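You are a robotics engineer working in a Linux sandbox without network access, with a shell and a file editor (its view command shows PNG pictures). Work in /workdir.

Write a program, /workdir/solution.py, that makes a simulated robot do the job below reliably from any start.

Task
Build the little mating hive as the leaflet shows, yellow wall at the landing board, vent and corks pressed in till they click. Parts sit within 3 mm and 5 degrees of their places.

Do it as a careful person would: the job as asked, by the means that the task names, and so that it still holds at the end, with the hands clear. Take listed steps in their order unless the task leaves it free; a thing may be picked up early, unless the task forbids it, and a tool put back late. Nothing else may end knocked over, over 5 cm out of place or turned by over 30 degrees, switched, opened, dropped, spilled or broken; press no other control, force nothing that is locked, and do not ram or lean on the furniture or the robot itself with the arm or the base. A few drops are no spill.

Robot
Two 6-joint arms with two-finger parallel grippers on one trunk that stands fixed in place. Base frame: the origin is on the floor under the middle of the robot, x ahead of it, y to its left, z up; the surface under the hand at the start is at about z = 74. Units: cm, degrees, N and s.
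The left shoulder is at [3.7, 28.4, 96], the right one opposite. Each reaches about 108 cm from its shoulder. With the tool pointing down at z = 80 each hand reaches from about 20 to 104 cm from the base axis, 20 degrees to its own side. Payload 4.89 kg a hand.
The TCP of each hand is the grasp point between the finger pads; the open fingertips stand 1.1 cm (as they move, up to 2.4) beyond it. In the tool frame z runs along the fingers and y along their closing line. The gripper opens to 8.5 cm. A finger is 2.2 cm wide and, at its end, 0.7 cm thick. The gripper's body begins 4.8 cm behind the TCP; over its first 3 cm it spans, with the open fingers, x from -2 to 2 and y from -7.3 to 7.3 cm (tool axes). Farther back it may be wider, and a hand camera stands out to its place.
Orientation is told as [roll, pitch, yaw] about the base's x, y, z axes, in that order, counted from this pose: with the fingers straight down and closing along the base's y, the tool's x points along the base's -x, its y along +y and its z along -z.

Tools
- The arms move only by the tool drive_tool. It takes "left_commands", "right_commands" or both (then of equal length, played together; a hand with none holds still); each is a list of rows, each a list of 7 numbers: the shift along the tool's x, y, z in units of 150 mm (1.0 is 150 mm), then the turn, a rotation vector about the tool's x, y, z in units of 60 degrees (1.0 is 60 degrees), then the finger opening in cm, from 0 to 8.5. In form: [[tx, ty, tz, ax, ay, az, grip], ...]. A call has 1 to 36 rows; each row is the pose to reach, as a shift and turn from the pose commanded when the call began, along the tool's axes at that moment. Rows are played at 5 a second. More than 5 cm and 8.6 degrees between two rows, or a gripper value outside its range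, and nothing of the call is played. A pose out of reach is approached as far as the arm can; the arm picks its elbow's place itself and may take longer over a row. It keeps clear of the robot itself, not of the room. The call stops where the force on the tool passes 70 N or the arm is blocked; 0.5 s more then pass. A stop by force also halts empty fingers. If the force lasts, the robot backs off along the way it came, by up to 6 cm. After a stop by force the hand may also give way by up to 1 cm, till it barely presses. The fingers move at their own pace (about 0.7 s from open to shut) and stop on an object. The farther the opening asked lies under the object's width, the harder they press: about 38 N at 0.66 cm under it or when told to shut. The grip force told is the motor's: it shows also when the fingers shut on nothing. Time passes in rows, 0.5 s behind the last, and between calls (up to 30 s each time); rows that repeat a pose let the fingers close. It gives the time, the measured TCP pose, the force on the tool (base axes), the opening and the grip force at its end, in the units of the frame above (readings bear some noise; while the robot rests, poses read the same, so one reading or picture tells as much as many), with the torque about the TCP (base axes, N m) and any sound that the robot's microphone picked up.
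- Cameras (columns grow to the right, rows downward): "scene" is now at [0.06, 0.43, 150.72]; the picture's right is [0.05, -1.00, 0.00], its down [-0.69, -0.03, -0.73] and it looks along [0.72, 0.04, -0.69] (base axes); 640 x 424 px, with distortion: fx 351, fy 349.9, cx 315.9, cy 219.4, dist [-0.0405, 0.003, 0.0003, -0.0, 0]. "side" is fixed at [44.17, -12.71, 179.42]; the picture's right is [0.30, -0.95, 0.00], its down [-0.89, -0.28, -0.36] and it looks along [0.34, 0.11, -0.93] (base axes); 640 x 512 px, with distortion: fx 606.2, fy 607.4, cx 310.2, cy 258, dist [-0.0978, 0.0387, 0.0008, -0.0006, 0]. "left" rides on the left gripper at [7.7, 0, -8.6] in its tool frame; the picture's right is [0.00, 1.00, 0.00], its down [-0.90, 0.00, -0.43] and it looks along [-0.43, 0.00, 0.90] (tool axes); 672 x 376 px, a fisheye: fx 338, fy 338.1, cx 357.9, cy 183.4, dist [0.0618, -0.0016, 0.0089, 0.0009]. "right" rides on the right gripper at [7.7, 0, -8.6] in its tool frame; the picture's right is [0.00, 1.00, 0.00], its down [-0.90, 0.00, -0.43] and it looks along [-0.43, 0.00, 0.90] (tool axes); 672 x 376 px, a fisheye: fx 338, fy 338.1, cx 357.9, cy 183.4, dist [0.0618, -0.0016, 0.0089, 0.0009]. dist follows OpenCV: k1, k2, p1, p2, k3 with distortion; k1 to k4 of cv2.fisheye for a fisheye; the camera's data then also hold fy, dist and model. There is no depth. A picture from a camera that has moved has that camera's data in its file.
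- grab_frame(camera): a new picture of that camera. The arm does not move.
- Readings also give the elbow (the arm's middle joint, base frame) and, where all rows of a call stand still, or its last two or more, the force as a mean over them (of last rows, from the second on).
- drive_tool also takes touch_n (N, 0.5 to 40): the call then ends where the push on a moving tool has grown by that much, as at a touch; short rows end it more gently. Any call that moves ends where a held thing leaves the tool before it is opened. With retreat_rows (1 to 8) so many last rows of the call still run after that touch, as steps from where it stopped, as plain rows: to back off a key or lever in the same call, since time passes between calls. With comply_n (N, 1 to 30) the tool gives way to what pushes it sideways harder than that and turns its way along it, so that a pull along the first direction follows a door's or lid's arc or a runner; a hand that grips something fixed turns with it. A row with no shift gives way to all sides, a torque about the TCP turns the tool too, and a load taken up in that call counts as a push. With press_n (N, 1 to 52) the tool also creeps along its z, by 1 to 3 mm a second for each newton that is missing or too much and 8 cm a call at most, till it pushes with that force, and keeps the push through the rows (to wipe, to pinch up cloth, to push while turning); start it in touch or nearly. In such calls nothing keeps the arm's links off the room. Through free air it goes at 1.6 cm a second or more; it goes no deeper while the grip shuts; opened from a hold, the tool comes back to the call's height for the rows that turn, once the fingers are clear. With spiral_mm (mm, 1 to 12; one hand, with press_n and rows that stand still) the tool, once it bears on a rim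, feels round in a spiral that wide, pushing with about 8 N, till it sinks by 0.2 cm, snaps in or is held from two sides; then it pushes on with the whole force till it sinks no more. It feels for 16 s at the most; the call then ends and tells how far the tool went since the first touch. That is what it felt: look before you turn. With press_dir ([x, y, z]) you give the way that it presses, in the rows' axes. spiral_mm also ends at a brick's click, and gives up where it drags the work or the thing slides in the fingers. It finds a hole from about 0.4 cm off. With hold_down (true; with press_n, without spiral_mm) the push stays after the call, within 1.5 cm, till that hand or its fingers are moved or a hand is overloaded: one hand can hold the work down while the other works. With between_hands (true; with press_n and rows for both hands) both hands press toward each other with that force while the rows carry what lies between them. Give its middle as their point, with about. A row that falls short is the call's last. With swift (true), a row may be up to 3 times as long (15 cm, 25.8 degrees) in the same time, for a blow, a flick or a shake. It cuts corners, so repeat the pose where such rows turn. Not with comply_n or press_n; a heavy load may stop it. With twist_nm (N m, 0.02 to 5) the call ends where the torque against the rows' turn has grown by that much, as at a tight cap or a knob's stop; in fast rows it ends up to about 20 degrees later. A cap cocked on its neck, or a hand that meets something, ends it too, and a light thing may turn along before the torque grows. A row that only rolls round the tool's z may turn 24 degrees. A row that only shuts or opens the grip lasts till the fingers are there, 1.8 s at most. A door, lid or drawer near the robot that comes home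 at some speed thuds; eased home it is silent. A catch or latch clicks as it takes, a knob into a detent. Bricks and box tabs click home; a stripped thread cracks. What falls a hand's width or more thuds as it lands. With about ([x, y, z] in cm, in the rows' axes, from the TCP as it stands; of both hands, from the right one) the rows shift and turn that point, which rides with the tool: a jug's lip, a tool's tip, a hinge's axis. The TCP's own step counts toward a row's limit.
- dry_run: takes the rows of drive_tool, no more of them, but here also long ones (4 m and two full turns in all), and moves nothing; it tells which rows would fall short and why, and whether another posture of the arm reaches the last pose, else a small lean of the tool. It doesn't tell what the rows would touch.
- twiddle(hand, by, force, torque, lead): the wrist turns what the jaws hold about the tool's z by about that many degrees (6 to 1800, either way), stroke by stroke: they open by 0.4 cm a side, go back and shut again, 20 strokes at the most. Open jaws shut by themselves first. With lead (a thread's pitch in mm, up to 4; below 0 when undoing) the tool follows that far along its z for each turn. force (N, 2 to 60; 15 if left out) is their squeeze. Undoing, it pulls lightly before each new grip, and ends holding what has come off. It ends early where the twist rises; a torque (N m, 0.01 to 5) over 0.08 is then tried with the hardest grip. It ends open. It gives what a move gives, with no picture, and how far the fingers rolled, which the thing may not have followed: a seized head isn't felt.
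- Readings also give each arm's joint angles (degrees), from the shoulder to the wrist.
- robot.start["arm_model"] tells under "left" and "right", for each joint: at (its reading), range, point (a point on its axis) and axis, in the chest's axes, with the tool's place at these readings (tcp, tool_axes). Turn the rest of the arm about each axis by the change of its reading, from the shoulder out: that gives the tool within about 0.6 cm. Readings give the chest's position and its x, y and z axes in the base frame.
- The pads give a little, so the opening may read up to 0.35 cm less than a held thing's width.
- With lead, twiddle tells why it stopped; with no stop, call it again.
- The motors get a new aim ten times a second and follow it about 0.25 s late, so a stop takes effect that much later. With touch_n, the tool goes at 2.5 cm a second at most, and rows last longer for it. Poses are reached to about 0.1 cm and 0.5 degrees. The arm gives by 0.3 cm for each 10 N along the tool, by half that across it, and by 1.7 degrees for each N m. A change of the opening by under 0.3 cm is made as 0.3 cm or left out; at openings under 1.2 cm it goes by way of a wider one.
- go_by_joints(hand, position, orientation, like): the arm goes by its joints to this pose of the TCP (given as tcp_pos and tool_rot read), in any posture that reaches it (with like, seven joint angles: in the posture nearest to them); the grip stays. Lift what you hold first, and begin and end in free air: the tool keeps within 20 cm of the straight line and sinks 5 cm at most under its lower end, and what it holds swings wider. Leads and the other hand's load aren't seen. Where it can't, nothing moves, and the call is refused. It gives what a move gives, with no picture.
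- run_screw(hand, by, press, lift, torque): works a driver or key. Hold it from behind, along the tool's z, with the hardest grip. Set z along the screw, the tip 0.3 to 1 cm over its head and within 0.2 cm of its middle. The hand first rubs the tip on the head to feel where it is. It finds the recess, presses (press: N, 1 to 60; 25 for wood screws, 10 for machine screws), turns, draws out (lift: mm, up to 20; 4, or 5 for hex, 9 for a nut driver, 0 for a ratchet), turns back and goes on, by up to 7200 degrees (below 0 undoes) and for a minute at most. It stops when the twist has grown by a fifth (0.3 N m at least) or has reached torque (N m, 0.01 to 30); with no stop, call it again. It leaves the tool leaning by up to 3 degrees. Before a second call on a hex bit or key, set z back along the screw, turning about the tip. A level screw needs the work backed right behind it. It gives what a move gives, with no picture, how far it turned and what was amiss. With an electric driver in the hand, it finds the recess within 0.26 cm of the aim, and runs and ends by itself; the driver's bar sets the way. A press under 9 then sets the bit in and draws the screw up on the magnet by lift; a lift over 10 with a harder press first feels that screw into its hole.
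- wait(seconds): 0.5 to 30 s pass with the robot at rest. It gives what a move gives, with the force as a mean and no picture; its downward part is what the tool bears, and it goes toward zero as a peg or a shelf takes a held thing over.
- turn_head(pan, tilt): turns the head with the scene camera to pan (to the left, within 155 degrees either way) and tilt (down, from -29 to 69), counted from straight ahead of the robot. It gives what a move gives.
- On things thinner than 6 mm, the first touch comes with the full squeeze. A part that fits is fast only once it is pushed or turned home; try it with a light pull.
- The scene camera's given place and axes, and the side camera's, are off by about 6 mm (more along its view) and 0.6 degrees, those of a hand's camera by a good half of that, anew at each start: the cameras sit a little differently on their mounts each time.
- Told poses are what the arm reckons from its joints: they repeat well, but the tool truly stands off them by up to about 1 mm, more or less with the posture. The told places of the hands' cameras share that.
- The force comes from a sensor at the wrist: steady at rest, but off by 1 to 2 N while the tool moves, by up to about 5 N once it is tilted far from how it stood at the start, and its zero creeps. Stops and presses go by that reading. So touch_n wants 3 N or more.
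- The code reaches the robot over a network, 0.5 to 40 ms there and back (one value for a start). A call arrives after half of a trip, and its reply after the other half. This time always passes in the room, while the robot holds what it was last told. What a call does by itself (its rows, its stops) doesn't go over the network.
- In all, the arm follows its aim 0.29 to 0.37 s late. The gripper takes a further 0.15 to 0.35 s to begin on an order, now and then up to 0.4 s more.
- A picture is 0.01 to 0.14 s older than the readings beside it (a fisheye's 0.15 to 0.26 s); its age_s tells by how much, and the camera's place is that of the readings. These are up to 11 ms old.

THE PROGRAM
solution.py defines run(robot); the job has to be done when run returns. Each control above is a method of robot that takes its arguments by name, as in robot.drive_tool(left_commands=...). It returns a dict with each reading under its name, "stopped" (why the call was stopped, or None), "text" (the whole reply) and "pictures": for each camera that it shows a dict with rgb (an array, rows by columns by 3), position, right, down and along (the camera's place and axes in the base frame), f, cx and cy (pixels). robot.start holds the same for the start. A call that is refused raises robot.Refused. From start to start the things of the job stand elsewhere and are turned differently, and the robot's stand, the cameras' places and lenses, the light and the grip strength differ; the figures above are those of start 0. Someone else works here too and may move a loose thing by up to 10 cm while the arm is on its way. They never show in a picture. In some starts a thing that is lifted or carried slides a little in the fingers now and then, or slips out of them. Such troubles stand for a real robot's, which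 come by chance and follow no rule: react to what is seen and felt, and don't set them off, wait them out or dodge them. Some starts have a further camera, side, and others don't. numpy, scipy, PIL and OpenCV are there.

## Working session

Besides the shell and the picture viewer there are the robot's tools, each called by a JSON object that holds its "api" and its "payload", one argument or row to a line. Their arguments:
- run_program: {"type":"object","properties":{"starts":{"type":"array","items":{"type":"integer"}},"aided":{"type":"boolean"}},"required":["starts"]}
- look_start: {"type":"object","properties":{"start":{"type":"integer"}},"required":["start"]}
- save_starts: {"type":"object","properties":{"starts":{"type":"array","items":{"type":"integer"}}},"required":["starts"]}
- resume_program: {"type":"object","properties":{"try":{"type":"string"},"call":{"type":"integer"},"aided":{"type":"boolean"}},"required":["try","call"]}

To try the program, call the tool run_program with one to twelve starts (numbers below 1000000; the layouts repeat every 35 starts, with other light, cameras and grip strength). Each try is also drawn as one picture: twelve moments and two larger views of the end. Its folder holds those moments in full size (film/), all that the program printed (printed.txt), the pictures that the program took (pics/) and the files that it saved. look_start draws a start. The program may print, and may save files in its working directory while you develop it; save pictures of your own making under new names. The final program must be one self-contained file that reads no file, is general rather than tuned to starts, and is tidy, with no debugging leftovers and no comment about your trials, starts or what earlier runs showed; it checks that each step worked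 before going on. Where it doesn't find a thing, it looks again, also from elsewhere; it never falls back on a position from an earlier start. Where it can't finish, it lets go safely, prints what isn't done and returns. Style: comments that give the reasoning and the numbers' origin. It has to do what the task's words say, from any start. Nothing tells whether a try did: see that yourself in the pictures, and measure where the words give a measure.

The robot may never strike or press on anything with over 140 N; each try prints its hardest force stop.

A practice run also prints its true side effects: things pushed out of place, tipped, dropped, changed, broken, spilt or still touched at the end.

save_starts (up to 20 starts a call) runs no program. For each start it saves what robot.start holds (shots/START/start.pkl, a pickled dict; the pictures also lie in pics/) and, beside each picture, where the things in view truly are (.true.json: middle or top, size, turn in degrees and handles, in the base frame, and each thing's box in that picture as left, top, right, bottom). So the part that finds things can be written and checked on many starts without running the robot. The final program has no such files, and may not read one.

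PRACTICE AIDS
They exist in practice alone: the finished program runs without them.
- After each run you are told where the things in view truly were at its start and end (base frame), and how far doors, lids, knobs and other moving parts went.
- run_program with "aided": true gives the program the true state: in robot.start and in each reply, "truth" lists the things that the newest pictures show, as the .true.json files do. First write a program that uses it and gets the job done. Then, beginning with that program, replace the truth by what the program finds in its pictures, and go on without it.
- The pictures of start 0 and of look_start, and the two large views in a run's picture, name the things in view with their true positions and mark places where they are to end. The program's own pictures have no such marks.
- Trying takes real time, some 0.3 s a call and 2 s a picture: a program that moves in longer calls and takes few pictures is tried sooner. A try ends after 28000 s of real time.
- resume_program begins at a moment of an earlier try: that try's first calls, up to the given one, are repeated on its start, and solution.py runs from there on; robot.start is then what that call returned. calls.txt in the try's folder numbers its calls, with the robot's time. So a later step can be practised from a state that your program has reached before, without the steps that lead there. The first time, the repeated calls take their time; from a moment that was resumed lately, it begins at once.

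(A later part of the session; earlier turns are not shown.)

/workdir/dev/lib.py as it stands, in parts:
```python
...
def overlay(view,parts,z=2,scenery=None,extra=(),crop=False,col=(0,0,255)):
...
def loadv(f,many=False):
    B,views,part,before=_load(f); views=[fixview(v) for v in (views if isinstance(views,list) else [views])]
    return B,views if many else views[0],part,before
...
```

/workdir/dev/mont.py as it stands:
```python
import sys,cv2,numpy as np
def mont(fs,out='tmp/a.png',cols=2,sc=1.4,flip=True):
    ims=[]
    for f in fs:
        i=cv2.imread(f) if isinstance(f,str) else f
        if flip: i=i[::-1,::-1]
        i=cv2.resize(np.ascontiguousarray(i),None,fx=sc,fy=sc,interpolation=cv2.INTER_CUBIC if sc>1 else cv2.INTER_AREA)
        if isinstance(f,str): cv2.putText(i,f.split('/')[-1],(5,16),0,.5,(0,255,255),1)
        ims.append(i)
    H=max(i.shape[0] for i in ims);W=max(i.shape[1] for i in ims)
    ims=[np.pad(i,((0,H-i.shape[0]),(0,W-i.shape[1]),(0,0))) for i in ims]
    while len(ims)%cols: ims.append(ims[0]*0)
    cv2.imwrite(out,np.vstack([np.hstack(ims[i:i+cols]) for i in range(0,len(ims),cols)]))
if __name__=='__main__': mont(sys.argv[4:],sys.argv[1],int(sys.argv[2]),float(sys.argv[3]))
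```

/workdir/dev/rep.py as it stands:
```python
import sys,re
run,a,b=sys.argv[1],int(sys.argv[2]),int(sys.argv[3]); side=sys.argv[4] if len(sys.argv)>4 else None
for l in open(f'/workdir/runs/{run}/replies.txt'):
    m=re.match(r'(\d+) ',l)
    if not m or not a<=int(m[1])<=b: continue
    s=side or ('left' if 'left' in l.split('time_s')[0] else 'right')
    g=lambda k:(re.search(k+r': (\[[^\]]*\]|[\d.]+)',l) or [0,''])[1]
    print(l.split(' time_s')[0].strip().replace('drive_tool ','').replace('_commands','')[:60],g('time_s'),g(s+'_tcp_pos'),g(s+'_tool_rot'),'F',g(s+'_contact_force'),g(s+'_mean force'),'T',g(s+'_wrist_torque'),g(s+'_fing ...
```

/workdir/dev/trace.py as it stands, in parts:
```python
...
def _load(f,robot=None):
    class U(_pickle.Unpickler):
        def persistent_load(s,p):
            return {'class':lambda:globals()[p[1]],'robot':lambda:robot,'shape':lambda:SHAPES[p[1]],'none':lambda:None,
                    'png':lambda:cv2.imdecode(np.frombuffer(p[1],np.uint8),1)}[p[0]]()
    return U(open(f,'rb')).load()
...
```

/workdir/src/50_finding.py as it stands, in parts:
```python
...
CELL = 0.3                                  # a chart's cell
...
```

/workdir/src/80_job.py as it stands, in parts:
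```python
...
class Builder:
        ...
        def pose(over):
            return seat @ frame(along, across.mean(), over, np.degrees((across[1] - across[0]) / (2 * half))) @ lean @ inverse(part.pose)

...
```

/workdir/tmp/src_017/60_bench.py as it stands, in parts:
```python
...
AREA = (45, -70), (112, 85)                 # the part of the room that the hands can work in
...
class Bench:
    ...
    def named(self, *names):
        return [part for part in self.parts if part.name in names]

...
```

{"api": "run_program", "payload": {
  "starts": [26,27,28,29],
  "aided": true
}}

```text
start 26: the program ran to its end; ended at 757 s after 344 calls; force stops 0; side effects: nuc gate on the floor; picture: runs/018_start26/film.png
truly, at the start (base frame, cm): hive floor middle [80.2, 12.8, 80.9], turned -6.0 degrees; yellow front wall middle [84.2, -10.3, 79.3], turned 180.0 degrees; white long wall middle [84.2, -6.1, 79.3], turned -180.0 degrees; end wall middle [77.8, -14.9, 79.3], turned -90.0 degrees; end wall middle [90.6, -14.9, 79.3], turned -90.0 degrees; comb frame middle [87.0, -21.8, 80.0], turned -90.0 degrees; comb frame middle [87.0, -25.4, 80.0], turned -90.0 degrees; comb frame middle [87.0, -29.0, 80.0], turned -90.0 degrees; comb frame middle [87.0, -32.6, 80.0], turned -90.0 degrees; queen excluder middle [75.8, -27.2, 79.4], turned 0.0 degrees; feeder tub middle [63.4, -23.6, 78.7], turned -34.0 degrees; entrance gate middle [65.2, -4.0, 77.2], turned -90.0 degrees; crown board middle [84.1, 31.4, 75.1], turned 4.0 degrees; hive roof middle [80.0, 50.0, 76.9], turned 173.0 degrees; vent insert middle [69.0, -10.2, 75.0], turned -88.0 degrees; cork stopper middle [67.8, 26.9, 75.0], turned -165.0 degrees
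truly, at the end (base frame, cm): hive floor middle [64.3, -30.9, 80.9], turned -90.0 degrees; yellow front wall middle [83.6, -10.4, 79.3], turned -180.0 degrees; white long wall middle [83.5, -6.1, 79.3], turned 180.0 degrees; end wall middle [79.2, -14.9, 79.3], turned -90.0 degrees; end wall middle [82.1, -18.8, 79.1], turned -97.0 degrees; comb frame middle [87.0, -21.8, 80.0], turned -90.0 degrees; comb frame middle [87.3, -25.5, 80.0], turned -89.0 degrees; comb frame middle [87.0, -29.1, 80.0], turned -90.0 degrees; comb frame middle [87.1, -33.0, 84.4], turned -90.0 degrees; queen excluder middle [75.8, -27.2, 79.4], turned 0.0 degrees; feeder tub middle [65.9, -38.3, 80.3], turned -89.0 degrees; entrance gate middle [75.4, 5.7, 0.2], turned 131.0 degrees; crown board middle [84.3, 31.8, 75.1], turned 3.0 degrees; hive roof middle [80.6, 50.2, 76.9], turned 173.0 degrees; vent insert middle [70.0, -9.5, 75.0], turned -16.0 degrees; cork stopper middle [69.1, 18.9, 75.5], turned -178.0 degrees
the part slipped out of the right hand

start 27: the program ran to its end; ended at 713 s after 317 calls; force stops 0; side effects: nuc cork on the floor; picture: runs/018_start27/film.png
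truly, at the start (base frame, cm): hive floor middle [79.0, 20.1, 80.9], turned -103.0 degrees; yellow front wall middle [84.2, -0.3, 79.3], turned 180.0 degrees; white long wall middle [84.2, 3.9, 79.3], turned -180.0 degrees; end wall middle [77.8, -4.9, 79.3], turned -90.0 degrees; end wall middle [90.6, -4.9, 79.3], turned -90.0 degrees; comb frame middle [87.0, -11.8, 80.0], turned -90.0 degrees; comb frame middle [87.0, -15.4, 80.0], turned -90.0 degrees; comb frame middle [87.0, -19.0, 80.0], turned -90.0 degrees; comb frame middle [87.0, -22.6, 80.0], turned -90.0 degrees; queen excluder middle [75.8, -17.2, 79.4], turned 0.0 degrees; feeder tub middle [66.1, -20.5, 78.7], turned -27.0 degrees; entrance gate middle [65.2, 6.0, 77.2], turned -90.0 degrees; crown board middle [83.8, 41.4, 75.1], turned 1.0 degrees; hive roof middle [78.8, 58.6, 76.9], turned -1.0 degrees; vent insert middle [63.1, 22.4, 75.0], turned -54.0 degrees; cork stopper middle [63.2, 45.4, 75.0], turned 36.0 degrees
truly, at the end (base frame, cm): hive floor middle [64.4, -20.5, 80.9], turned -90.0 degrees; yellow front wall middle [83.6, -0.4, 79.3], turned 180.0 degrees; white long wall middle [84.9, 4.0, 79.3], turned 180.0 degrees; end wall middle [78.1, -5.0, 79.3], turned -90.0 degrees; end wall middle [88.4, -4.9, 79.3], turned -91.0 degrees; comb frame middle [87.3, -11.5, 80.0], turned -90.0 degrees; comb frame middle [87.0, -15.5, 80.0], turned -90.0 degrees; comb frame middle [87.1, -19.0, 80.0], turned -90.0 degrees; comb frame middle [87.1, -22.5, 80.0], turned -91.0 degrees; queen excluder middle [75.8, -17.2, 79.4], turned 0.0 degrees; feeder tub middle [71.5, -64.6, 78.6], turned 170.0 degrees; entrance gate middle [60.2, 8.5, 74.2], turned -101.0 degrees; crown board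 middle [83.9, 41.5, 75.1], turned 1.0 degrees; hive roof middle [79.0, 58.4, 76.9], turned -1.0 degrees; vent insert middle [63.0, 21.5, 75.0], turned 76.0 degrees; cork stopper middle [59.5, 37.3, 75.0], turned -78.0 degrees
the part slipped out of the left hand

start 28: the program ran to its end; ended at 750 s after 346 calls; force stops 0; side effects: nuc gate on the floor; picture: runs/018_start28/film.png
truly, at the start (base frame, cm): hive floor middle [80.9, 14.2, 80.9], turned -84.0 degrees; yellow front wall middle [84.2, -5.3, 79.3], turned 180.0 degrees; white long wall middle [82.2, -1.1, 79.3], turned 180.0 degrees; end wall middle [77.8, -9.9, 79.3], turned -90.0 degrees; end wall middle [90.6, -9.9, 79.3], turned -90.0 degrees; comb frame middle [87.0, -16.8, 80.0], turned -90.0 degrees; comb frame middle [87.0, -20.4, 80.0], turned -90.0 degrees; comb frame middle [87.0, -24.0, 80.0], turned -90.0 degrees; comb frame middle [87.0, -27.6, 80.0], turned -90.0 degrees; queen excluder middle [75.8, -22.2, 79.4], turned 0.0 degrees; feeder tub middle [67.8, -29.3, 78.7], turned -165.0 degrees; entrance gate middle [65.2, 1.0, 77.2], turned -90.0 degrees; crown board middle [84.2, 36.9, 75.1], turned 0.0 degrees; hive roof middle [81.1, 54.0, 76.9], turned 0.0 degrees; vent insert middle [66.8, 28.9, 75.0], turned 97.0 degrees; cork stopper middle [63.4, 41.8, 75.0], turned -169.0 degrees
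truly, at the end (base frame, cm): hive floor middle [64.4, -25.0, 80.9], turned -90.0 degrees; yellow front wall middle [83.8, -5.3, 79.3], turned -180.0 degrees; white long wall middle [84.1, -1.1, 79.3], turned -180.0 degrees; end wall middle [78.3, -10.0, 79.3], turned -90.0 degrees; end wall middle [89.7, -9.9, 79.3], turned -90.0 degrees; comb frame middle [87.0, -17.0, 80.0], turned -91.0 degrees; comb frame middle [86.9, -20.4, 80.0], turned -90.0 degrees; comb frame middle [87.0, -24.2, 80.0], turned -90.0 degrees; comb frame middle [87.3, -27.6, 80.0], turned -90.0 degrees; queen excluder middle [70.0, -22.3, 75.9], turned -111.0 degrees; feeder tub middle [65.7, -32.5, 80.3], turned -90.0 degrees; entrance gate middle [51.1, -78.3, 0.2], turned -128.0 degrees; crown board middle [84.5, 37.1, 75.1], turned -1.0 degrees; hive roof middle [80.9, 54.5, 76.9], turned -2.0 degrees; vent insert middle [66.8, 26.4, 75.0], turned -105.0 degrees; cork stopper middle [131.5, 30.9, 1.5], turned 55.0 degrees
the part slipped out of the right hand

start 29: the program ran to its end; ended at 621 s after 288 calls; force stops 0; side effects: none; picture: runs/018_start29/film.png
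truly, at the start (base frame, cm): hive floor middle [82.0, 6.0, 80.9], turned -90.0 degrees; yellow front wall middle [84.2, -15.3, 79.3], turned 180.0 degrees; white long wall middle [84.2, -11.1, 79.3], turned -180.0 degrees; end wall middle [77.8, -19.9, 79.3], turned -90.0 degrees; end wall middle [90.6, -19.9, 79.3], turned -90.0 degrees; comb frame middle [87.0, -26.8, 80.0], turned -90.0 degrees; comb frame middle [87.0, -30.4, 80.0], turned -90.0 degrees; comb frame middle [87.0, -34.0, 80.0], turned -90.0 degrees; comb frame middle [87.0, -37.6, 80.0], turned -90.0 degrees; queen excluder middle [75.8, -32.2, 79.4], turned 0.0 degrees; feeder tub middle [65.9, -23.5, 78.7], turned 76.0 degrees; entrance gate middle [65.2, -9.0, 77.2], turned -90.0 degrees; crown board middle [85.4, 26.7, 75.1], turned -5.0 degrees; hive roof middle [80.3, 44.5, 76.9], turned 5.0 degrees; vent insert middle [66.2, 0.4, 75.0], turned 106.0 degrees; cork stopper middle [97.5, 15.5, 75.0], turned -47.0 degrees
truly, at the end (base frame, cm): hive floor middle [64.5, 11.0, 80.9], turned -90.0 degrees; yellow front wall middle [83.1, -12.7, 80.9], turned -180.0 degrees; white long wall middle [84.1, -10.8, 79.3], turned 180.0 degrees; end wall middle [79.9, -19.9, 79.3], turned -91.0 degrees; end wall middle [88.6, -23.2, 79.9], turned -51.0 degrees; comb frame middle [87.1, -28.0, 80.0], turned -92.0 degrees; comb frame middle [87.0, -30.4, 80.0], turned -90.0 degrees; comb frame middle [87.3, -33.8, 80.0], turned -91.0 degrees; comb frame middle [86.8, -37.6, 80.0], turned -91.0 degrees; queen excluder middle [75.7, -32.2, 79.4], turned 0.0 degrees; feeder tub middle [67.6, -17.8, 76.4], turned -88.0 degrees; entrance gate middle [65.0, -9.0, 77.2], turned -90.0 degrees; crown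 board middle [85.3, 26.9, 75.1], turned -3.0 degrees; hive roof middle [80.3, 44.3, 76.9], turned 5.0 degrees; vent insert middle [66.0, 14.4, 75.9], turned 76.0 degrees; cork stopper middle [92.9, 5.5, 75.0], turned -43.0 degrees
```

```bash
cd /workdir; for r in runs/018_*; do echo $r; grep -E "INDUCED|FELL|NOT DROP|TR " $r/log.txt | grep -v "slipped out" | cut -c1-220; done
```

```text
runs/018_start26
 73 INDUCED DROP vent due 7.9
 83 FELL vent home (69.12 -10.24 74.00 y0.0) lost at (69.15 -10.26 93.68 y0.2) [([70.0, -9.5, 75.0], 180, [74.0, 76.0])]
 89 INDUCED DROP end wall due 2.3
 99 FELL end wall home (77.85 -14.90 74.50 y-179.9) lost at (77.88 -14.81 90.00 y179.9) []
105 INDUCED DROP end wall due 11.0
115 FELL end wall home (90.36 -14.92 74.50 y-180.0) lost at (83.67 -17.08 93.89 y-180.0) [([82.1, -18.8, 79.1], 90, [74.0, 84.1])]
121 INDUCED DROP white wall due 5.2
131 FELL white wall home (84.19 -6.12 74.50 y-180.0) lost at (84.15 -6.14 93.87 y-180.0) [([83.5, -6.1, 79.3], 0, [74.5, 84.1])]
137 INDUCED DROP yellow wall due 6.0
147 FELL yellow wall home (84.18 -10.73 74.50 y-180.0) lost at (84.16 -10.73 93.89 y-179.8) [([83.6, -10.4, 79.3], 0, [74.5, 84.1])]
153 INDUCED DROP gate due 11.8
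163 FELL gate home (65.21 -4.04 74.40 y90.3) lost at (58.14 -11.48 83.65 y90.1) [([75.4, 5.7, 0.2], 90, [0.0, 0.4])]
204 NOT DROPPED feeder
210 INDUCED DROP excluder due 6.8
220 FELL excluder home (75.76 -27.02 74.70 y90.0) lost at (75.77 -27.03 85.34 y90.0) [([75.7, -27.2, 79.4], 1, [74.7, 84.2])]
229 TR could not take the frame
234 INDUCED DROP frame due 8.6
244 FELL frame home (87.01 -25.42 75.80 y180.0) lost at (87.01 -25.44 84.61 y179.9) []
250 INDUCED DROP frame due 3.0
260 FELL frame home (87.03 -29.03 75.80 y-179.9) lost at (83.45 -29.10 89.32 y-180.0) []
266 INDUCED DROP frame due 6.0
276 FELL frame home (87.08 -32.61 75.80 y-180.0) lost at (76.45 -32.48 89.23 y-179.5) [([87.1, -33.0, 84.4], 36, [77.4, 91.5])]
283 INDUCED DROP crown board due 3.3
293 FELL crown board home (84.25 31.43 74.00 y-176.3) lost at (84.27 31.42 87.14 y-176.1) [([84.3, 31.8, 75.1], 0, [74.0, 76.2])]
300 INDUCED DROP cork due 8.2
311 FELL cork home (67.83 27.03 74.00 y-0.0) lost at (67.87 27.02 89.98 y-0.2) [([69.1, 18.9, 75.5], 93, [73.6, 77.4])]
317 INDUCED DROP cork due 5.7
327 FELL cork home (67.49 31.84 74.00 y0.0) lost at (67.44 31.80 89.97 y-0.2) [([69.1, 18.9, 75.5], 93, [73.6, 77.4])]
333 INDUCED DROP roof due 12.7
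343 FELL roof home (79.87 50.07 74.00 y-6.6) lost at (79.86 50.07 93.95 y-6.6) [([80.6, 50.2, 76.9], 0, [74.0, 79.8])]
runs/018_start27
 71 INDUCED DROP vent due 11.4
 82 FELL vent home (63.20 22.40 74.00 y0.0) lost at (64.01 10.48 86.69 y0.1) [([63.0, 21.5, 75.0], 180, [74.0, 76.0])]
 89 INDUCED DROP end wall due 12.1
 99 FELL end wall home (77.86 -4.95 74.50 y179.9) lost at (76.37 -8.25 93.92 y-179.9) []
105 INDUCED DROP end wall due 7.6
111 FELL end wall home (90.54 -4.90 74.50 y179.9) lost at (90.55 -4.89 93.95 y-179.9) []
117 INDUCED DROP white wall due 8.7
128 FELL white wall home (84.16 3.86 74.50 y179.9) lost at (84.19 3.88 93.93 y-180.0) [([84.9, 4.0, 79.3], 0, [74.5, 84.1])]
139 FELL yellow wall home (84.22 -0.71 74.50 y179.9) lost at (84.27 -0.76 78.37 y-179.9) [([83.6, -0.4, 79.3], 0, [74.5, 84.1])]
145 INDUCED DROP gate due 8.6
156 FELL gate home (65.21 5.97 74.40 y89.8) lost at (59.80 1.50 83.65 y90.0) [([60.2, 8.5, 74.2], 90, [74.0, 74.4])]
172 FELL feeder home (65.56 -42.02 74.00 y-0.1) lost at (65.65 -37.51 93.92 y0.1) [([71.5, -64.6, 78.6], 162, [73.4, 83.8])]
178 INDUCED DROP excluder due 3.2
188 FELL excluder home (75.79 -17.15 74.70 y89.8) lost at (75.04 -17.67 89.32 y96.8) [([75.8, -17.2, 79.4], 0, [74.7, 84.2])]
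194 INDUCED DROP frame due 4.7
204 FELL frame home (87.03 -11.83 75.80 y-0.1) lost at (83.80 -12.96 92.52 y0.0) []
210 INDUCED DROP frame due 4.0
220 FELL frame home (87.00 -15.41 75.80 y180.0) lost at (83.50 -15.42 89.28 y-179.9) []
226 INDUCED DROP frame due 1.3
236 FELL frame home (86.99 -19.03 75.80 y179.9) lost at (87.01 -18.99 89.33 y179.9) []
241 INDUCED DROP frame due 8.2
251 FELL frame home (86.98 -22.65 75.80 y179.9) lost at (87.03 -22.66 84.58 y179.9) []
258 INDUCED DROP crown board due 12.3
268 FELL crown board home (83.60 41.23 74.00 y-179.4) lost at (83.58 41.26 93.85 y-179.3) [([83.9, 41.5, 75.1], 0, [74.0, 76.2])]
274 INDUCED DROP cork due 4.7
284 FELL cork home (67.09 38.22 74.00 y-0.0) lost at (67.04 38.18 90.00 y0.1) [([63.2, 45.4, 75.0], 0, [74.0, 76.0])]
290 INDUCED DROP cork due 5.2
300 FELL cork home (63.23 45.26 74.00 y0.0) lost at (63.23 45.22 89.99 y0.1) [([59.5, 37.3, 75.0], 180, [74.0, 76.0])]
306 INDUCED DROP roof due 7.8
316 FELL roof home (78.71 58.52 74.00 y-1.3) lost at (78.63 58.58 93.82 y-1.2) [([79.0, 58.4, 76.9], 0, [74.0, 79.8])]
runs/018_start28
 71 INDUCED DROP vent due 11.1
 81 FELL vent home (66.90 28.94 74.00 y0.0) lost at (66.70 17.26 86.68 y-0.2) [([66.8, 26.4, 75.0], 180, [74.0, 76.0])]
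 88 INDUCED DROP end wall due 8.7
 98 FELL end wall home (77.83 -9.90 74.50 y180.0) lost at (77.79 -9.91 93.89 y179.7) []
104 INDUCED DROP end wall due 2.4
110 FELL end wall home (90.52 -9.87 74.50 y180.0) lost at (90.50 -9.83 89.94 y179.8) []
116 INDUCED DROP white wall due 5.3
126 FELL white wall home (82.21 -1.06 74.50 y179.5) lost at (82.21 -1.02 92.53 y179.7) [([84.1, -1.1, 79.3], 0, [74.5, 84.1])]
132 INDUCED DROP yellow wall due 8.7
142 FELL yellow wall home (84.20 -5.70 74.50 y180.0) lost at (84.18 -5.65 93.94 y-179.8) [([83.8, -5.3, 79.3], 0, [74.5, 84.1])]
148 INDUCED DROP gate due 11.9
158 FELL gate home (65.19 1.00 74.40 y-90.1) lost at (58.41 -6.76 83.62 y-89.7) [([51.1, -78.3, 0.2], 90, [0.0, 0.4])]
198 NOT DROPPED feeder
205 INDUCED DROP excluder due 2.9
215 FELL excluder home (75.88 -22.23 74.70 y90.0) lost at (75.10 -22.71 89.30 y97.5) [([70.0, -22.3, 75.9], 90, [75.6, 76.2])]
220 INDUCED DROP frame due 8.5
230 FELL frame home (87.02 -16.78 75.80 y-0.0) lost at (87.02 -16.80 84.63 y-0.1) []
236 INDUCED DROP frame due 0.2
246 FELL frame home (87.01 -20.40 75.80 y-0.0) lost at (87.05 -20.37 89.32 y0.2) []
252 INDUCED DROP frame due 2.0
262 FELL frame home (86.98 -23.98 75.80 y-0.0) lost at (86.96 -23.95 89.29 y0.3) []
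268 INDUCED DROP frame due 1.9
278 FELL frame home (87.00 -27.59 75.80 y180.0) lost at (87.02 -27.59 89.31 y-179.9) []
285 INDUCED DROP crown board due 11.8
295 FELL crown board home (84.18 37.01 74.00 y-179.9) lost at (84.23 36.99 93.82 y-179.9) [([84.5, 37.1, 75.1], 0, [74.0, 76.2])]
302 INDUCED DROP cork due 5.0
313 FELL cork home (62.54 11.13 74.00 y-0.0) lost at (62.56 11.10 89.94 y0.1) [([63.4, 41.8, 75.0], 0, [74.0, 76.0])]
319 INDUCED DROP cork due 4.7
329 FELL cork home (63.45 41.78 74.00 y0.0) lost at (63.46 41.77 89.96 y-0.2) [([131.5, 30.9, 1.5], 93, [-0.6, 3.5])]
335 INDUCED DROP roof due 7.0
345 FELL roof home (80.97 54.07 74.00 y0.4) lost at (80.98 54.08 93.92 y0.1) [([80.9, 54.5, 76.9], 0, [74.0, 79.8])]
runs/018_start29
 68 NOT DROPPED vent
 75 INDUCED DROP end wall due 11.2
 85 FELL end wall home (77.84 -19.92 74.50 y179.9) lost at (77.76 -19.89 93.94 y179.7) []
 91 INDUCED DROP end wall due 11.1
101 FELL end wall home (90.05 -19.88 74.50 y-179.3) lost at (90.01 -19.89 93.95 y-179.3) [([89.2, -22.9, 80.9], 44, [75.3, 86.4])]
107 INDUCED DROP white wall due 2.4
117 FELL white wall home (84.16 -11.12 74.50 y-180.0) lost at (84.16 -11.11 90.04 y-179.9) [([84.1, -11.2, 79.3], 0, [74.5, 84.1])]
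123 INDUCED DROP yellow wall due 11.5
133 FELL yellow wall home (84.17 -15.73 74.50 y-180.0) lost at (84.17 -15.73 93.94 y-179.8) [([83.1, -12.7, 80.9], 28, [76.3, 85.6])]
140 INDUCED DROP gate due 10.6
151 FELL gate home (65.24 -8.99 74.40 y-89.9) lost at (65.26 -8.97 93.65 y-89.9) [([65.0, -9.0, 77.2], 7, [74.4, 80.0])]
157 INDUCED DROP feeder due 4.4
167 FELL feeder home (66.01 -23.56 74.00 y166.2) lost at (65.92 -23.59 90.55 y166.1) [([67.6, -17.8, 76.4], 90, [74.0, 78.8])]
172 INDUCED DROP excluder due 6.2
182 FELL excluder home (75.64 -32.33 74.70 y90.0) lost at (75.69 -32.38 85.38 y90.0) [([75.7, -32.2, 79.4], 1, [74.7, 84.2])]
191 TR could not take the frame
200 TR could not take the frame
205 INDUCED DROP frame due 6.1
215 FELL frame home (87.02 -34.01 75.80 y0.0) lost at (87.03 -34.06 84.64 y0.0) []
221 INDUCED DROP frame due 6.4
231 FELL frame home (87.07 -37.63 75.80 y180.0) lost at (85.48 -33.95 93.30 y179.9) []
238 INDUCED DROP crown board due 8.9
248 FELL crown board home (85.28 26.55 74.00 y175.1) lost at (85.27 26.54 93.97 y175.4) [([85.3, 26.9, 75.1], 0, [74.0, 76.2])]
258 TR could not take the cork
265 INDUCED DROP cork due 9.6
271 FELL cork home (97.70 15.43 74.00 y-0.0) lost at (97.76 15.50 89.98 y-0.2) [([92.9, 5.5, 75.0], 0, [74.0, 76.0])]
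277 INDUCED DROP roof due 6.8
287 FELL roof home (80.26 44.50 74.00 y-175.0) lost at (80.27 44.53 93.90 y-175.1) [([80.3, 44.3, 76.9], 0, [74.0, 79.8])]
```

```bash
cd /workdir && sed -n 1,200p runs/018_start27/log.txt | cut -c1-200 | grep -v "^ *$" | awk '$1<175' | tail -75; ./py dev/rep.py 018_start27 133 135 | cut -c1-400; ./py dev/rep.py 018_start27 160 165 | cut -c1-400
```

```text
 18 SURVEY [array([-0.05,  0.21, -0.42,  0.37, -0.2 , -0.21]), array([-0.14,  0.05, -0.44, -0.02,  0.04,  0.19])] ['roof 0.85', 'floo 0.78', 'crow 0.72', 'feed 0.74', 'yell 0.77', 'excl 0.76', 'fram 0
 18 SITE (66.00 -20.50 74.00 y-90.0) ['feeder']
 18 PLAN feeder (66.17 -20.56 74.00 y63.0) right grip [ 0.    0.   10.63] tilt 0 drop 0 cost 0.1
 20   sight#20 feeder  sup 0.73 hits 130 [ 0.09 -0.07 -0.07 -0.    0.05 -0.01] TRUE-est [-0.07  0.15  0.07] yaw 0.0 tilt 0 (est 0.0) z [74.0, 83.4]
 28   sight#28 feeder held sup 0.49 hits 151 + [ 0.03 -0.03  0.21 -0.01 -0.21 -0.07] TRUE-est [-0.08  0.16 -0.16] yaw 0.1 tilt 1 (est 0.4) z [79.5, 88.9]
 28    slid 0.5 [ 0.03 -0.03  0.21 -0.02 -0.23 -0.07] TRUE-est [-0.08  0.16 -0.16] yaw 0.1 tilt 1 (est 0.4) z [79.5, 88.9]
 28    slid 0.52 [ 0.03  0.13  0.19  0.93 -0.21 -0.11] TRUE-est [-0.09  0.08 -0.14] yaw 0.1 tilt 1 (est 0.7) z [79.5, 88.9]
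 33   sight#33 feeder  sup 0.74 hits 132 [ 0.04  0.07 -0.04 -0.    0.01 -0.01] TRUE-est [-0.1   0.    0.04] yaw 0.1 tilt 0 (est 0.0) z [74.0, 83.4]
 34 PLAN floor (80.46 19.70 74.00 y-102.9) left grip [-10.47   5.67  13.75] tilt 0 drop 0 cost 0.1
 36   sight#36 floor  sup 0.87 hits 511 [ 0.02 -0.01 -0.09 -0.01 -0.05  0.03] TRUE-est [-0.07 -0.01  0.09] yaw -0.1 tilt 0 (est 0.0) z [74.0, 87.8]
 41    STOP stopped in row 4 (left hand): the held thing left the tool; the commanded pose is now the measured one
 41    TROUBLE the part slipped out of the left hand
 49    found floor [ 0.  0.  1. 74.] (array([83.06, 21.25, 74.05]), np.float64(0.6640317985766938), np.float64(2644.8386537309716))
 49 SITE (66.00 -20.50 74.00 y-90.0) []
 49 PLAN floor (83.06 21.25 74.05 y-105.3) left grip [-10.47  -5.67  13.75] tilt 0 drop 0 cost 0.1
 51   sight#51 floor  sup 0.86 hits 730 [ 0.02  0.11 -0.13  0.03  0.02  0.11] TRUE-est [-0.09 -0.03  0.08] yaw 0.2 tilt 0 (est 0.1) z [74.0, 87.8]
 59   sight#59 floor held sup 0.75 hits 1059 + [-0.07 -0.16 -0.34 -0.6   0.37 -0.18] TRUE-est [-0.09 -0.1   0.04] yaw 0.1 tilt 1 (est 0.7) z [79.2, 93.3]
 59    slid 0.76 [-0.07 -0.16 -0.35 -0.58  0.36 -0.18] TRUE-est [-0.09 -0.1   0.05] yaw 0.1 tilt 1 (est 0.6) z [79.2, 93.3]
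 64   sight#64 floor  sup 0.87 hits 753 [-0.03 -0.01 -0.08  0.07 -0.07  0.02] TRUE-est [-0.02  0.02  0.08] yaw 0.1 tilt 0 (est 0.1) z [74.0, 87.8]
 65 PLAN vent (63.17 22.40 74.00 y0.0) right grip [0.   0.   3.42] tilt 0 drop 0 cost 0.1
 67   sight#67 vent  sup 0.58 hits 65 [ 0.04  0.01 -0.   -0.01 -0.01 -0.  ] TRUE-est [-0.1 -0.   0. ] yaw 36.0 tilt 0 (est 0.0) z [74.0, 76.0]
 71 INDUCED DROP vent due 11.4
 72    SOUND ['heard: thud']
 73 TR the part slipped out of the right hand
 82 FELL vent home (63.20 22.40 74.00 y0.0) lost at (64.01 10.48 86.69 y0.1) [([63.0, 21.5, 75.0], 180, [74.0, 76.0])]
 83 PLAN end wall (77.81 -4.97 74.50 y180.0) right grip [0.   0.   8.83] tilt 0 drop 0 cost 0.1
 85   sight#85 end wall  sup 0.76 hits 77 [-0.05 -0.02 -0.06 -0.    0.03 -0.06] TRUE-est [ 0.05 -0.05  0.06] yaw 0.1 tilt 0 (est 0.0) z [74.5, 84.1]
 89 INDUCED DROP end wall due 12.1
 90    SOUND ['heard: thud']
 91 TR the part slipped out of the right hand
 99 FELL end wall home (77.86 -4.95 74.50 y179.9) lost at (76.37 -8.25 93.92 y-179.9) []
 99 PLAN end wall (90.61 -4.99 74.50 y179.9) right grip [ 0.63 -0.    9.03] tilt -15 drop 0 cost 0.9
101   sight#101 end wall  sup 0.80 hits 95 [ 0.07 -0.09 -0.05 -0.   -0.02  0.03] TRUE-est [-0.05  0.    0.05] yaw 0.1 tilt 0 (est 0.0) z [74.5, 84.1]
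105 INDUCED DROP end wall due 7.6
106    SOUND ['heard: thud']
107 TR the part slipped out of the right hand
111 FELL end wall home (90.54 -4.90 74.50 y179.9) lost at (90.55 -4.89 93.95 y-179.9) []
111 PLAN white wall (84.22 3.83 74.50 y179.9) right grip [ 0.63 -0.    9.03] tilt -15 drop 0 cost 1.1
113   sight#113 white wall  sup 0.83 hits 146 [ 0.07 -0.03 -0.02  0.   -0.02 -0.02] TRUE-est [-0.04 -0.04  0.02] yaw 0.1 tilt 0 (est 0.0) z [74.5, 84.1]
117 INDUCED DROP white wall due 8.7
119 TR the part slipped out of the right hand
128 FELL white wall home (84.16 3.86 74.50 y179.9) lost at (84.19 3.88 93.93 y-180.0) [([84.9, 4.0, 79.3], 0, [74.5, 84.1])]
129 PLAN yellow wall (84.23 -0.77 74.50 y179.9) right grip [0.   0.   8.83] tilt 0 drop 0 cost 0.8
131   sight#131 yellow wall  sup 0.74 hits 158 [ 0.01 -0.05 -0.04  0.06 -0.02  0.  ] TRUE-est [ 0.03 -0.01  0.04] yaw 0.1 tilt 0 (est 0.1) z [74.5, 84.1]
135    STOP stopped in row 6 (right hand): the held thing left the tool; the commanded pose is now the measured one
135 TR the part slipped out of the right hand
139 FELL yellow wall home (84.22 -0.71 74.50 y179.9) lost at (84.27 -0.76 78.37 y-179.9) [([83.6, -0.4, 79.3], 0, [74.5, 84.1])]
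139 PLAN gate (65.23 5.92 74.40 y90.2) right grip [-0.    1.51  5.65] tilt -17 drop 2.3 cost 0.7
141   sight#141 gate  sup 0.52 hits 63 [ 0.04  0.02 -0.06 -0.   -0.   -0.39] TRUE-est [0.03 0.01 0.06] yaw 0.2 tilt 0 (est 0.0) z [74.4, 80.0]
145 INDUCED DROP gate due 8.6
147 TR the part slipped out of the right hand
156 FELL gate home (65.21 5.97 74.40 y89.8) lost at (59.80 1.50 83.65 y90.0) [([60.2, 8.5, 74.2], 90, [74.0, 74.4])]
157 PLAN feeder (65.60 -42.00 74.00 y-0.1) right grip [ 0.    0.   10.63] tilt 0 drop 0 cost 0.0
159   sight#159 feeder  sup 0.73 hits 130 [-0.04 -0.02 -0.06 -0.    0.03  0.02] TRUE-est [-0.06  0.02  0.06] yaw 0.1 tilt 0 (est 0.0) z [74.0, 83.4]
164    SOUND ['heard: thud']
164    STOP stopped in row 8 (right hand): the held thing left the tool; the commanded pose is now the measured one
164 TR the part slipped out of the right hand
172 FELL feeder home (65.56 -42.02 74.00 y-0.1) lost at (65.65 -37.51 93.92 y0.1) [([71.5, -64.6, 78.6], 162, [73.4, 83.8])]
172 PLAN excluder (75.80 -17.25 74.70 y89.9) right grip [ 0.    0.   10.78] tilt 0 drop 0 cost 0.1
174   sight#174 excluder  sup 0.86 hits 83 [ 0.1   0.01 -0.01 -0.   -0.   -0.1 ] TRUE-est [-0.05 -0.01 -0.04] yaw 0.2 tilt 0 (est 0.0) z [74.7, 84.2]
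133 {'right': 12, 'touch_n': 4} 339.3 [84.29, -0.74, 83.42] [-0.1, 0.0, 0.1] F [0.2, 0.2, 0.5]  T [-0.04, 0.04, 0.0] 3.0 0.1 , tilt: [11.0, 43.1]
134 {'right': 1} 340.8 [84.29, -0.74, 83.42] [-0.1, -0.1, 0.1] F [0.4, 0.5, 0.2] [0.16, 0.34, 0.66] T [-0.08, 0.16, 0.01] 1.0 42.8 , tilt: [11.0, 43.1]
135 {'right': 6} 342.1 [84.27, -0.74, 87.2] [-0.1, 0.0, 0.1] F [0.5, 0.3, -0.7] [0.14, 0.29, -0.16] T [-0.05, 0.06, -0.01] 0.0 34.9 stopped in row 6 (right hand): the held thing left the tool; the commanded pose is now the measured one
160 {'right': 3} 400.4 [65.6, -42.02, 89.56] [0.1, -0.1, 0.2] F [0.5, 0.1, 0.2] [0.69, 0.1, 0.32] T [-0.02, 0.08, 0.0] 2.4 0.2 , tilt: [11.0, 43.1]
161 {'right': 12, 'touch_n': 4} 403.6 [65.57, -42.03, 84.63] [0.1, -0.1, 0.2] F [0.7, -0.2, 0.8]  T [0.02, 0.08, 0.02] 2.4 0.1 , tilt: [11.0, 43.1]
162 {'right': 1} 405.1 [65.56, -42.04, 84.63] [0.1, -0.1, 0.2] F [0.8, -0.2, 0.6] [0.57, -0.08, 0.73] T [-0.02, 0.1, 0.02] 1.0 42.9 , tilt: [11.0, 43.1]
163 {'right': 6} 407.0 [65.55, -42.04, 87.57] [0.1, -0.1, 0.2] F [0.5, 0.4, -1.4] [0.37, 0.4, -1.3] T [-0.05, 0.08, -0.01] 1.0 42.3 , tilt: [11.0, 43.1]
164 {'right': 17} 409.2 [65.65, -37.51, 104.55] [0.0, 0.0, 0.1] F [0.3, -0.3, 0.0]  T [0.04, 0.04, 0.0] 0.0 34.4 heard: thud | stopped in row 8 (right hand): the held thing left the tool; the commanded pose is now the measured one
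165 {'right': 13} 412.5 [44.06, -37.49, 108.07] [0.2, -4.9, 0.2] F [1.0, 0.1, -0.1] [0.67, 0.25, -0.17] T [0.0, 0.13, 0.01] 8.48 0.0 , tilt: [11.0, 43.1]
```

```bash
cd /workdir && awk '$1>=220 && $1<=230' runs/018_start26/log.txt | cut -c1-220; awk '$1>=183 && $1<=200' runs/018_start29/log.txt | cut -c1-220;  awk '$1>=249 && $1<=258' runs/018_start29/log.txt | cut -c1-220; grep -h "TROUBLE" runs/01[2-7]*/log.txt | cut -c5-80 | sort | uniq -c | sort -rn
```

```text
220 FELL excluder home (75.76 -27.02 74.70 y90.0) lost at (75.77 -27.03 85.34 y90.0) [([75.7, -27.2, 79.4], 1, [74.7, 84.2])]
220 PLAN frame (87.03 -21.84 75.80 y179.9) right grip [0.   0.   9.82] tilt 0 drop 0 cost 0.3
222   sight#222 frame  sup 0.85 hits 85 [-0.   -0.01  0.01 -0.   -0.01  0.09] TRUE-est [ 0.03 -0.03 -0.01] yaw 0.0 tilt 0 (est 0.0) z [75.8, 84.2]
226   sight#226 frame  sup 0.85 hits 85 [-0.03 -0.01 -0.04  0.   -0.01  0.12] TRUE-est [ 0.06 -0.02  0.04] yaw -0.1 tilt 0 (est 0.0) z [75.8, 84.2]
229 TR could not take the frame
229 PLAN frame (87.05 -25.45 75.80 y180.0) right grip [0.   0.   9.82] tilt 0 drop 0 cost 0.3
184   sight#184 frame  sup 0.65 hits 67 [ 0.14 -0.12 -0.01  0.    0.01 -0.11] TRUE-est [-0.18  0.07  0.01] yaw 0.1 tilt 0 (est 0.0) z [75.8, 84.2]
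188   sight#188 frame  sup 0.75 hits 74 [-0.13 -0.39 -0.01  0.    0.01 -2.31] TRUE-est [-0.05  0.06  0.01] yaw 0.4 tilt 0 (est 0.0) z [75.8, 84.2]
191 TR could not take the frame
191 PLAN frame (87.04 -30.43 75.80 y0.0) right grip [0.   0.   9.82] tilt 0 drop 0 cost 0.5
193   sight#193 frame  sup 0.85 hits 84 [-0.01 -0.   -0.02 -0.    0.01 -0.05] TRUE-est [-0.02  0.03  0.02] yaw 0.0 tilt 0 (est 0.0) z [75.8, 84.2]
197   sight#197 frame  sup 0.86 hits 85 [-0.    0.   -0.   -0.    0.01  0.  ] TRUE-est [-0.02  0.03  0.  ] yaw 0.0 tilt 0 (est 0.0) z [75.8, 84.2]
200 TR could not take the frame
200 PLAN frame (87.05 -34.06 75.80 y-0.0) right grip [0.   0.   9.82] tilt 0 drop 0 cost 0.4
249 PLAN cork (96.66 -2.68 74.00 y-0.0) right grip [-1.02 -0.59  3.3 ] tilt -30 drop 0 cost 2.3
251   sight#251 cork  sup 0.49 hits 43 [ 0.02  0.17 -0.08 -0.01  0.01 -0.  ] TRUE-est [ 0.82 18.01  0.08] yaw 43.0 tilt 0 (est 0.0) z [74.0, 76.0]
255   sight#255 cork  sup 0.52 hits 45 [-0.01 -0.02 -0.09 -0.01  0.01 -0.  ] TRUE-est [ 0.83 18.03  0.09] yaw 43.0 tilt 0 (est 0.0) z [74.0, 76.0]
258 TR could not take the cork
     20    TROUBLE cannot find the floor
     16    TROUBLE the right arm did not arrive: None
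     14    TROUBLE the end wall does not go in
     11    TROUBLE the left arm did not arrive: None
     10    TROUBLE no room to move the gate to
      9    TROUBLE the part slipped out of the right hand
      8    TROUBLE the floor is not where it should be
      6    TROUBLE cannot set the end wall down
      5    TROUBLE no room to move the vent to
      4    TROUBLE the part slipped out of the left hand
      4    TROUBLE cannot find the yellow wall
      4    TROUBLE cannot find the vent
      4    TROUBLE cannot find the frame
      4    TROUBLE cannot find the feeder
      3    TROUBLE cannot find the gate
      2    TROUBLE the vent is not where it should be
      2    TROUBLE the feeder is not where it should be
      1    TROUBLE the white wall does not go in
      1    TROUBLE the gate is not where it should be
      1    TROUBLE the gate does not go in
      1    TROUBLE the end wall has turned in the fingers
      1    TROUBLE the cork is not where it should be
```

```bash
cd /workdir && ./py dev/rep.py 018_start29 250 258 | cut -c1-300; cat > tmp/a.py <<'EOF'
from lib import *
B,v,p,b=loadv('runs/018_start29/v251_cork.pkl'); B2,v2,p2,b=loadv('runs/018_start29/v255_cork.pkl')
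cv2.imwrite('tmp/g1.png',np.vstack([overlay(v,[p],z=2),overlay(v2,[p2],z=2)]))
EOF
./py tmp/a.py
```

```text
250 {'right': 33} 544.2 [95.59, -3.26, 82.23] [0.1, -30.0, 30.0] F [-1.2, -1.6, -0.2] [-1.3, -1.8, -0.45] T [0.2, -0.17, 0.03] 5.25 0.1 , tilt: [14.5, 36.6]
251 grab_frame {'camera': 'right'} taken    F   T    
252 {'right': 3} 545.6 [95.66, -3.04, 82.24] [0.1, -30.0, 30.0] F [-1.5, -1.7, -0.7] [-1.62, -1.51, -0.57] T [0.23, -0.22, 0.03] 5.25 0.0 , tilt: [14.5, 36.6]
253 {'right': 12, 'touch_n': 4} 547.5 [95.68, -3.06, 80.29] [0.1, -29.9, 30.0] F [-1.0, -1.1, -0.5]  T [0.15, -0.17, 0.0] 5.25 0.1 stopped in row 7 (right hand): the force on the tool changed by as much as was asked; the commanded pose now lies on the row's line, as far along as t
254 {'right': 6} 549.3 [95.66, -3.06, 82.37] [0.1, -30.0, 30.0] F [-1.2, -1.3, -0.8] [-1.39, -1.41, -0.84] T [0.17, -0.19, 0.0] 5.25 0.0 , tilt: [14.5, 36.6]
255 grab_frame {'camera': 'right'} taken    F   T    
256 {'right': 3} 550.7 [95.66, -3.06, 82.37] [0.1, -30.0, 30.0] F [-1.5, -1.2, -0.7] [-1.32, -1.36, -0.95] T [0.16, -0.22, -0.01] 5.25 0.1 , tilt: [14.5, 36.6]
257 {'right': 12, 'touch_n': 4} 552.6 [95.61, -3.11, 80.38] [0.1, -29.9, 30.0] F [-0.5, -1.4, -0.6]  T [0.2, -0.1, 0.03] 5.25 0.1 stopped in row 7 (right hand): the force on the tool changed by as much as was asked; the commanded pose now lies on the row's line, as far along as t
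258 {'right': 5} 554.2 [95.6, -3.08, 82.3] [0.1, -30.0, 30.0] F [-1.2, -1.8, -1.3] [-1.35, -1.92, -1.11] T [0.25, -0.21, 0.04] 5.25 0.0 , tilt: [14.5, 36.6]
```

View /workdir/tmp/g1.png

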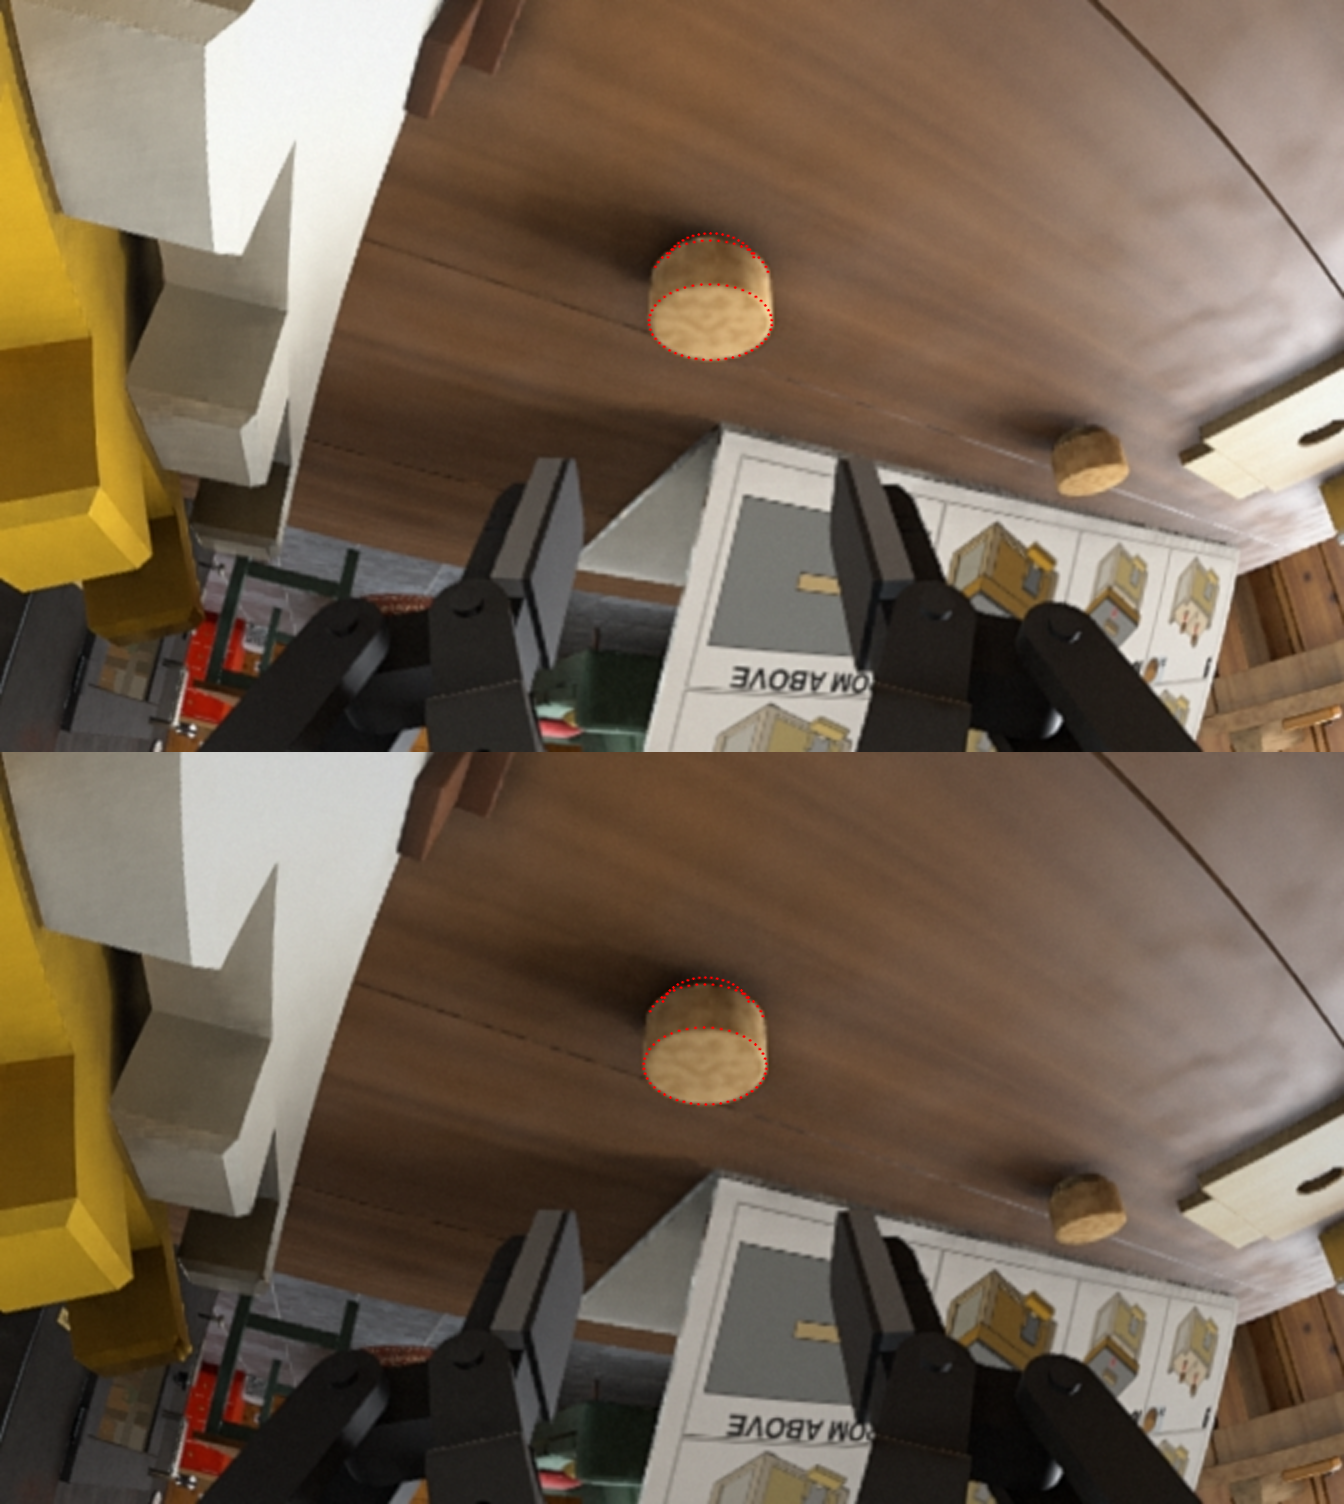

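```bash
cd /workdir && cp -r src tmp/src_018 && cat dev/ed.py
cat > tmp/a.py <<'EOF'
from lib import *
import lib
for f in sorted(glob.glob('runs/01[5-8]*/surveyed.pkl')):
    B=lib._load(f).bench; m=B.margins>0; rows=np.nonzero(m.any(1))[0]; x=AREA[0][0]+CELL*m[rows].argmax(1); y=AREA[0][1]+CELL*rows
    g=B.named('gate')[0].pose[:2,3]-[65.2,-9]
    print(f[5:16],g.round(),'y %.0f..%.0f'%(y[0]-g[1],y[-1]-g[1]),(x[np.linspace(0,len(x)-1,12).astype(int)]-g[0]).round(1))
EOF
./py tmp/a.py
```

```text
def ed(name,*pairs):
    import glob
    p=glob.glob('/workdir/src/%s*.py'%name)[0] if name[0].isdigit() else '/workdir/'+name; s=open(p).read()
    for a,b in zip(pairs[::2],pairs[1::2]):
        if isinstance(a,tuple):
            i=s.index(a[0]); j=s.index(a[1],i) if a[1] else len(s); s=s[:i]+b+s[j:]
        else:
            assert s.count(a)==1,(s.count(a),a); s=s.replace(a,b)
    open(p,'w').write(s)
015_start12 [0. 5.] y -75..55 [58.2 58.2 58.2 58.2 58.2 58.2 58.2 58.2 58.2 58.2 58.2 58.2]
015_start13 [ 0. 20.] y -90..55 [58.1 58.1 58.1 58.1 58.1 58.1 58.1 58.1 58.1 58.1 58.1 58.1]
015_start14 [ 0. -0.] y -70..55 [58.2 58.2 58.2 58.2 58.2 58.2 58.2 58.2 58.2 58.2 58.2 59.4]
015_start15 [ 0. 10.] y -80..55 [58.2 58.2 58.2 58.2 58.2 58.2 58.2 58.2 58.2 58.2 58.2 58.2]
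015_start16 [5. 5.] y -75..55 [57.6 57.6 57.6 57.6 57.6 57.6 57.6 57.6 57.6 57.6 57.6 58.2]
015_start17 [ 0. 10.] y -80..55 [58.2 58.2 58.2 58.2 58.2 58.2 58.2 58.2 58.2 58.2 58.2 58.2]
015_start18 [ 0. 10.] y -80..55 [58.2 58.2 58.2 58.2 58.2 58.2 57.9 57.9 57.9 57.9 57.9 72.3]
015_start19 [ 0. 20.] y -90..55 [58.1 58.1 58.1 58.1 58.1 58.1 58.1 58.1 58.1 58.1 59.3 98.9]
015_start20 [0. 5.] y -75..55 [58.2 58.2 58.2 58.2 58.2 57.9 57.9 57.9 57.9 57.9 57.9 72.3]
015_start21 [0. 5.] y -75..55 [58.1 58.1 58.1 58.1 58.1 58.1 58.1 58.1 58.1 58.1 58.1 77.9]
015_start22 [5. 5.] y -75..55 [57.6 57.6 57.6 57.6 57.6 57.6 57.6 57.6 57.6 57.6 57.6 75. ]
015_start23 [ 0. 20.] y -90..55 [58.4 58.1 58.1 58.1 58.1 58.1 58.1 58.1 58.1 58.1 58.1 73.1]
017_start16 [5. 5.] y -75..55 [57.6 57.6 57.6 57.6 57.6 57.6 57.6 57.6 57.6 57.6 57.6 57.9]
017_start21 [0. 5.] y -75..55 [58.2 58.2 58.2 58.2 58.2 58.2 58.2 58.2 58.2 58.2 58.2 73.2]
017_start24 [ 0. -0.] y -70..55 [58.2 58.2 58.2 58.2 58.2 58.2 58.2 58.2 58.2 58.2 58.2 73.2]
017_start25 [ 0. 10.] y -80..55 [58.2 58.2 58.2 58.2 58.2 58.2 58.2 58.2 58.2 58.2 58.2 58.2]
018_start26 [0. 5.] y -75..55 [58.5 58.2 58.2 58.2 58.2 58.2 57.9 57.9 57.9 57.9 57.9 73.2]
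018_start27 [ 0. 15.] y -85..55 [58.2 58.2 58.2 58.2 58.2 58.2 58.2 58.2 58.2 58.2 58.2 58.2]
018_start28 [ 0. 10.] y -80..55 [58.2 58.2 58.2 58.2 58.2 58.2 58.2 58.2 58.2 58.2 58.2 73.5]
018_start29 [ 0. -0.] y -70..55 [58.2 58.2 58.2 58.2 58.2 58.2 58.2 58.2 58.2 58.2 58.2 59.4]
```

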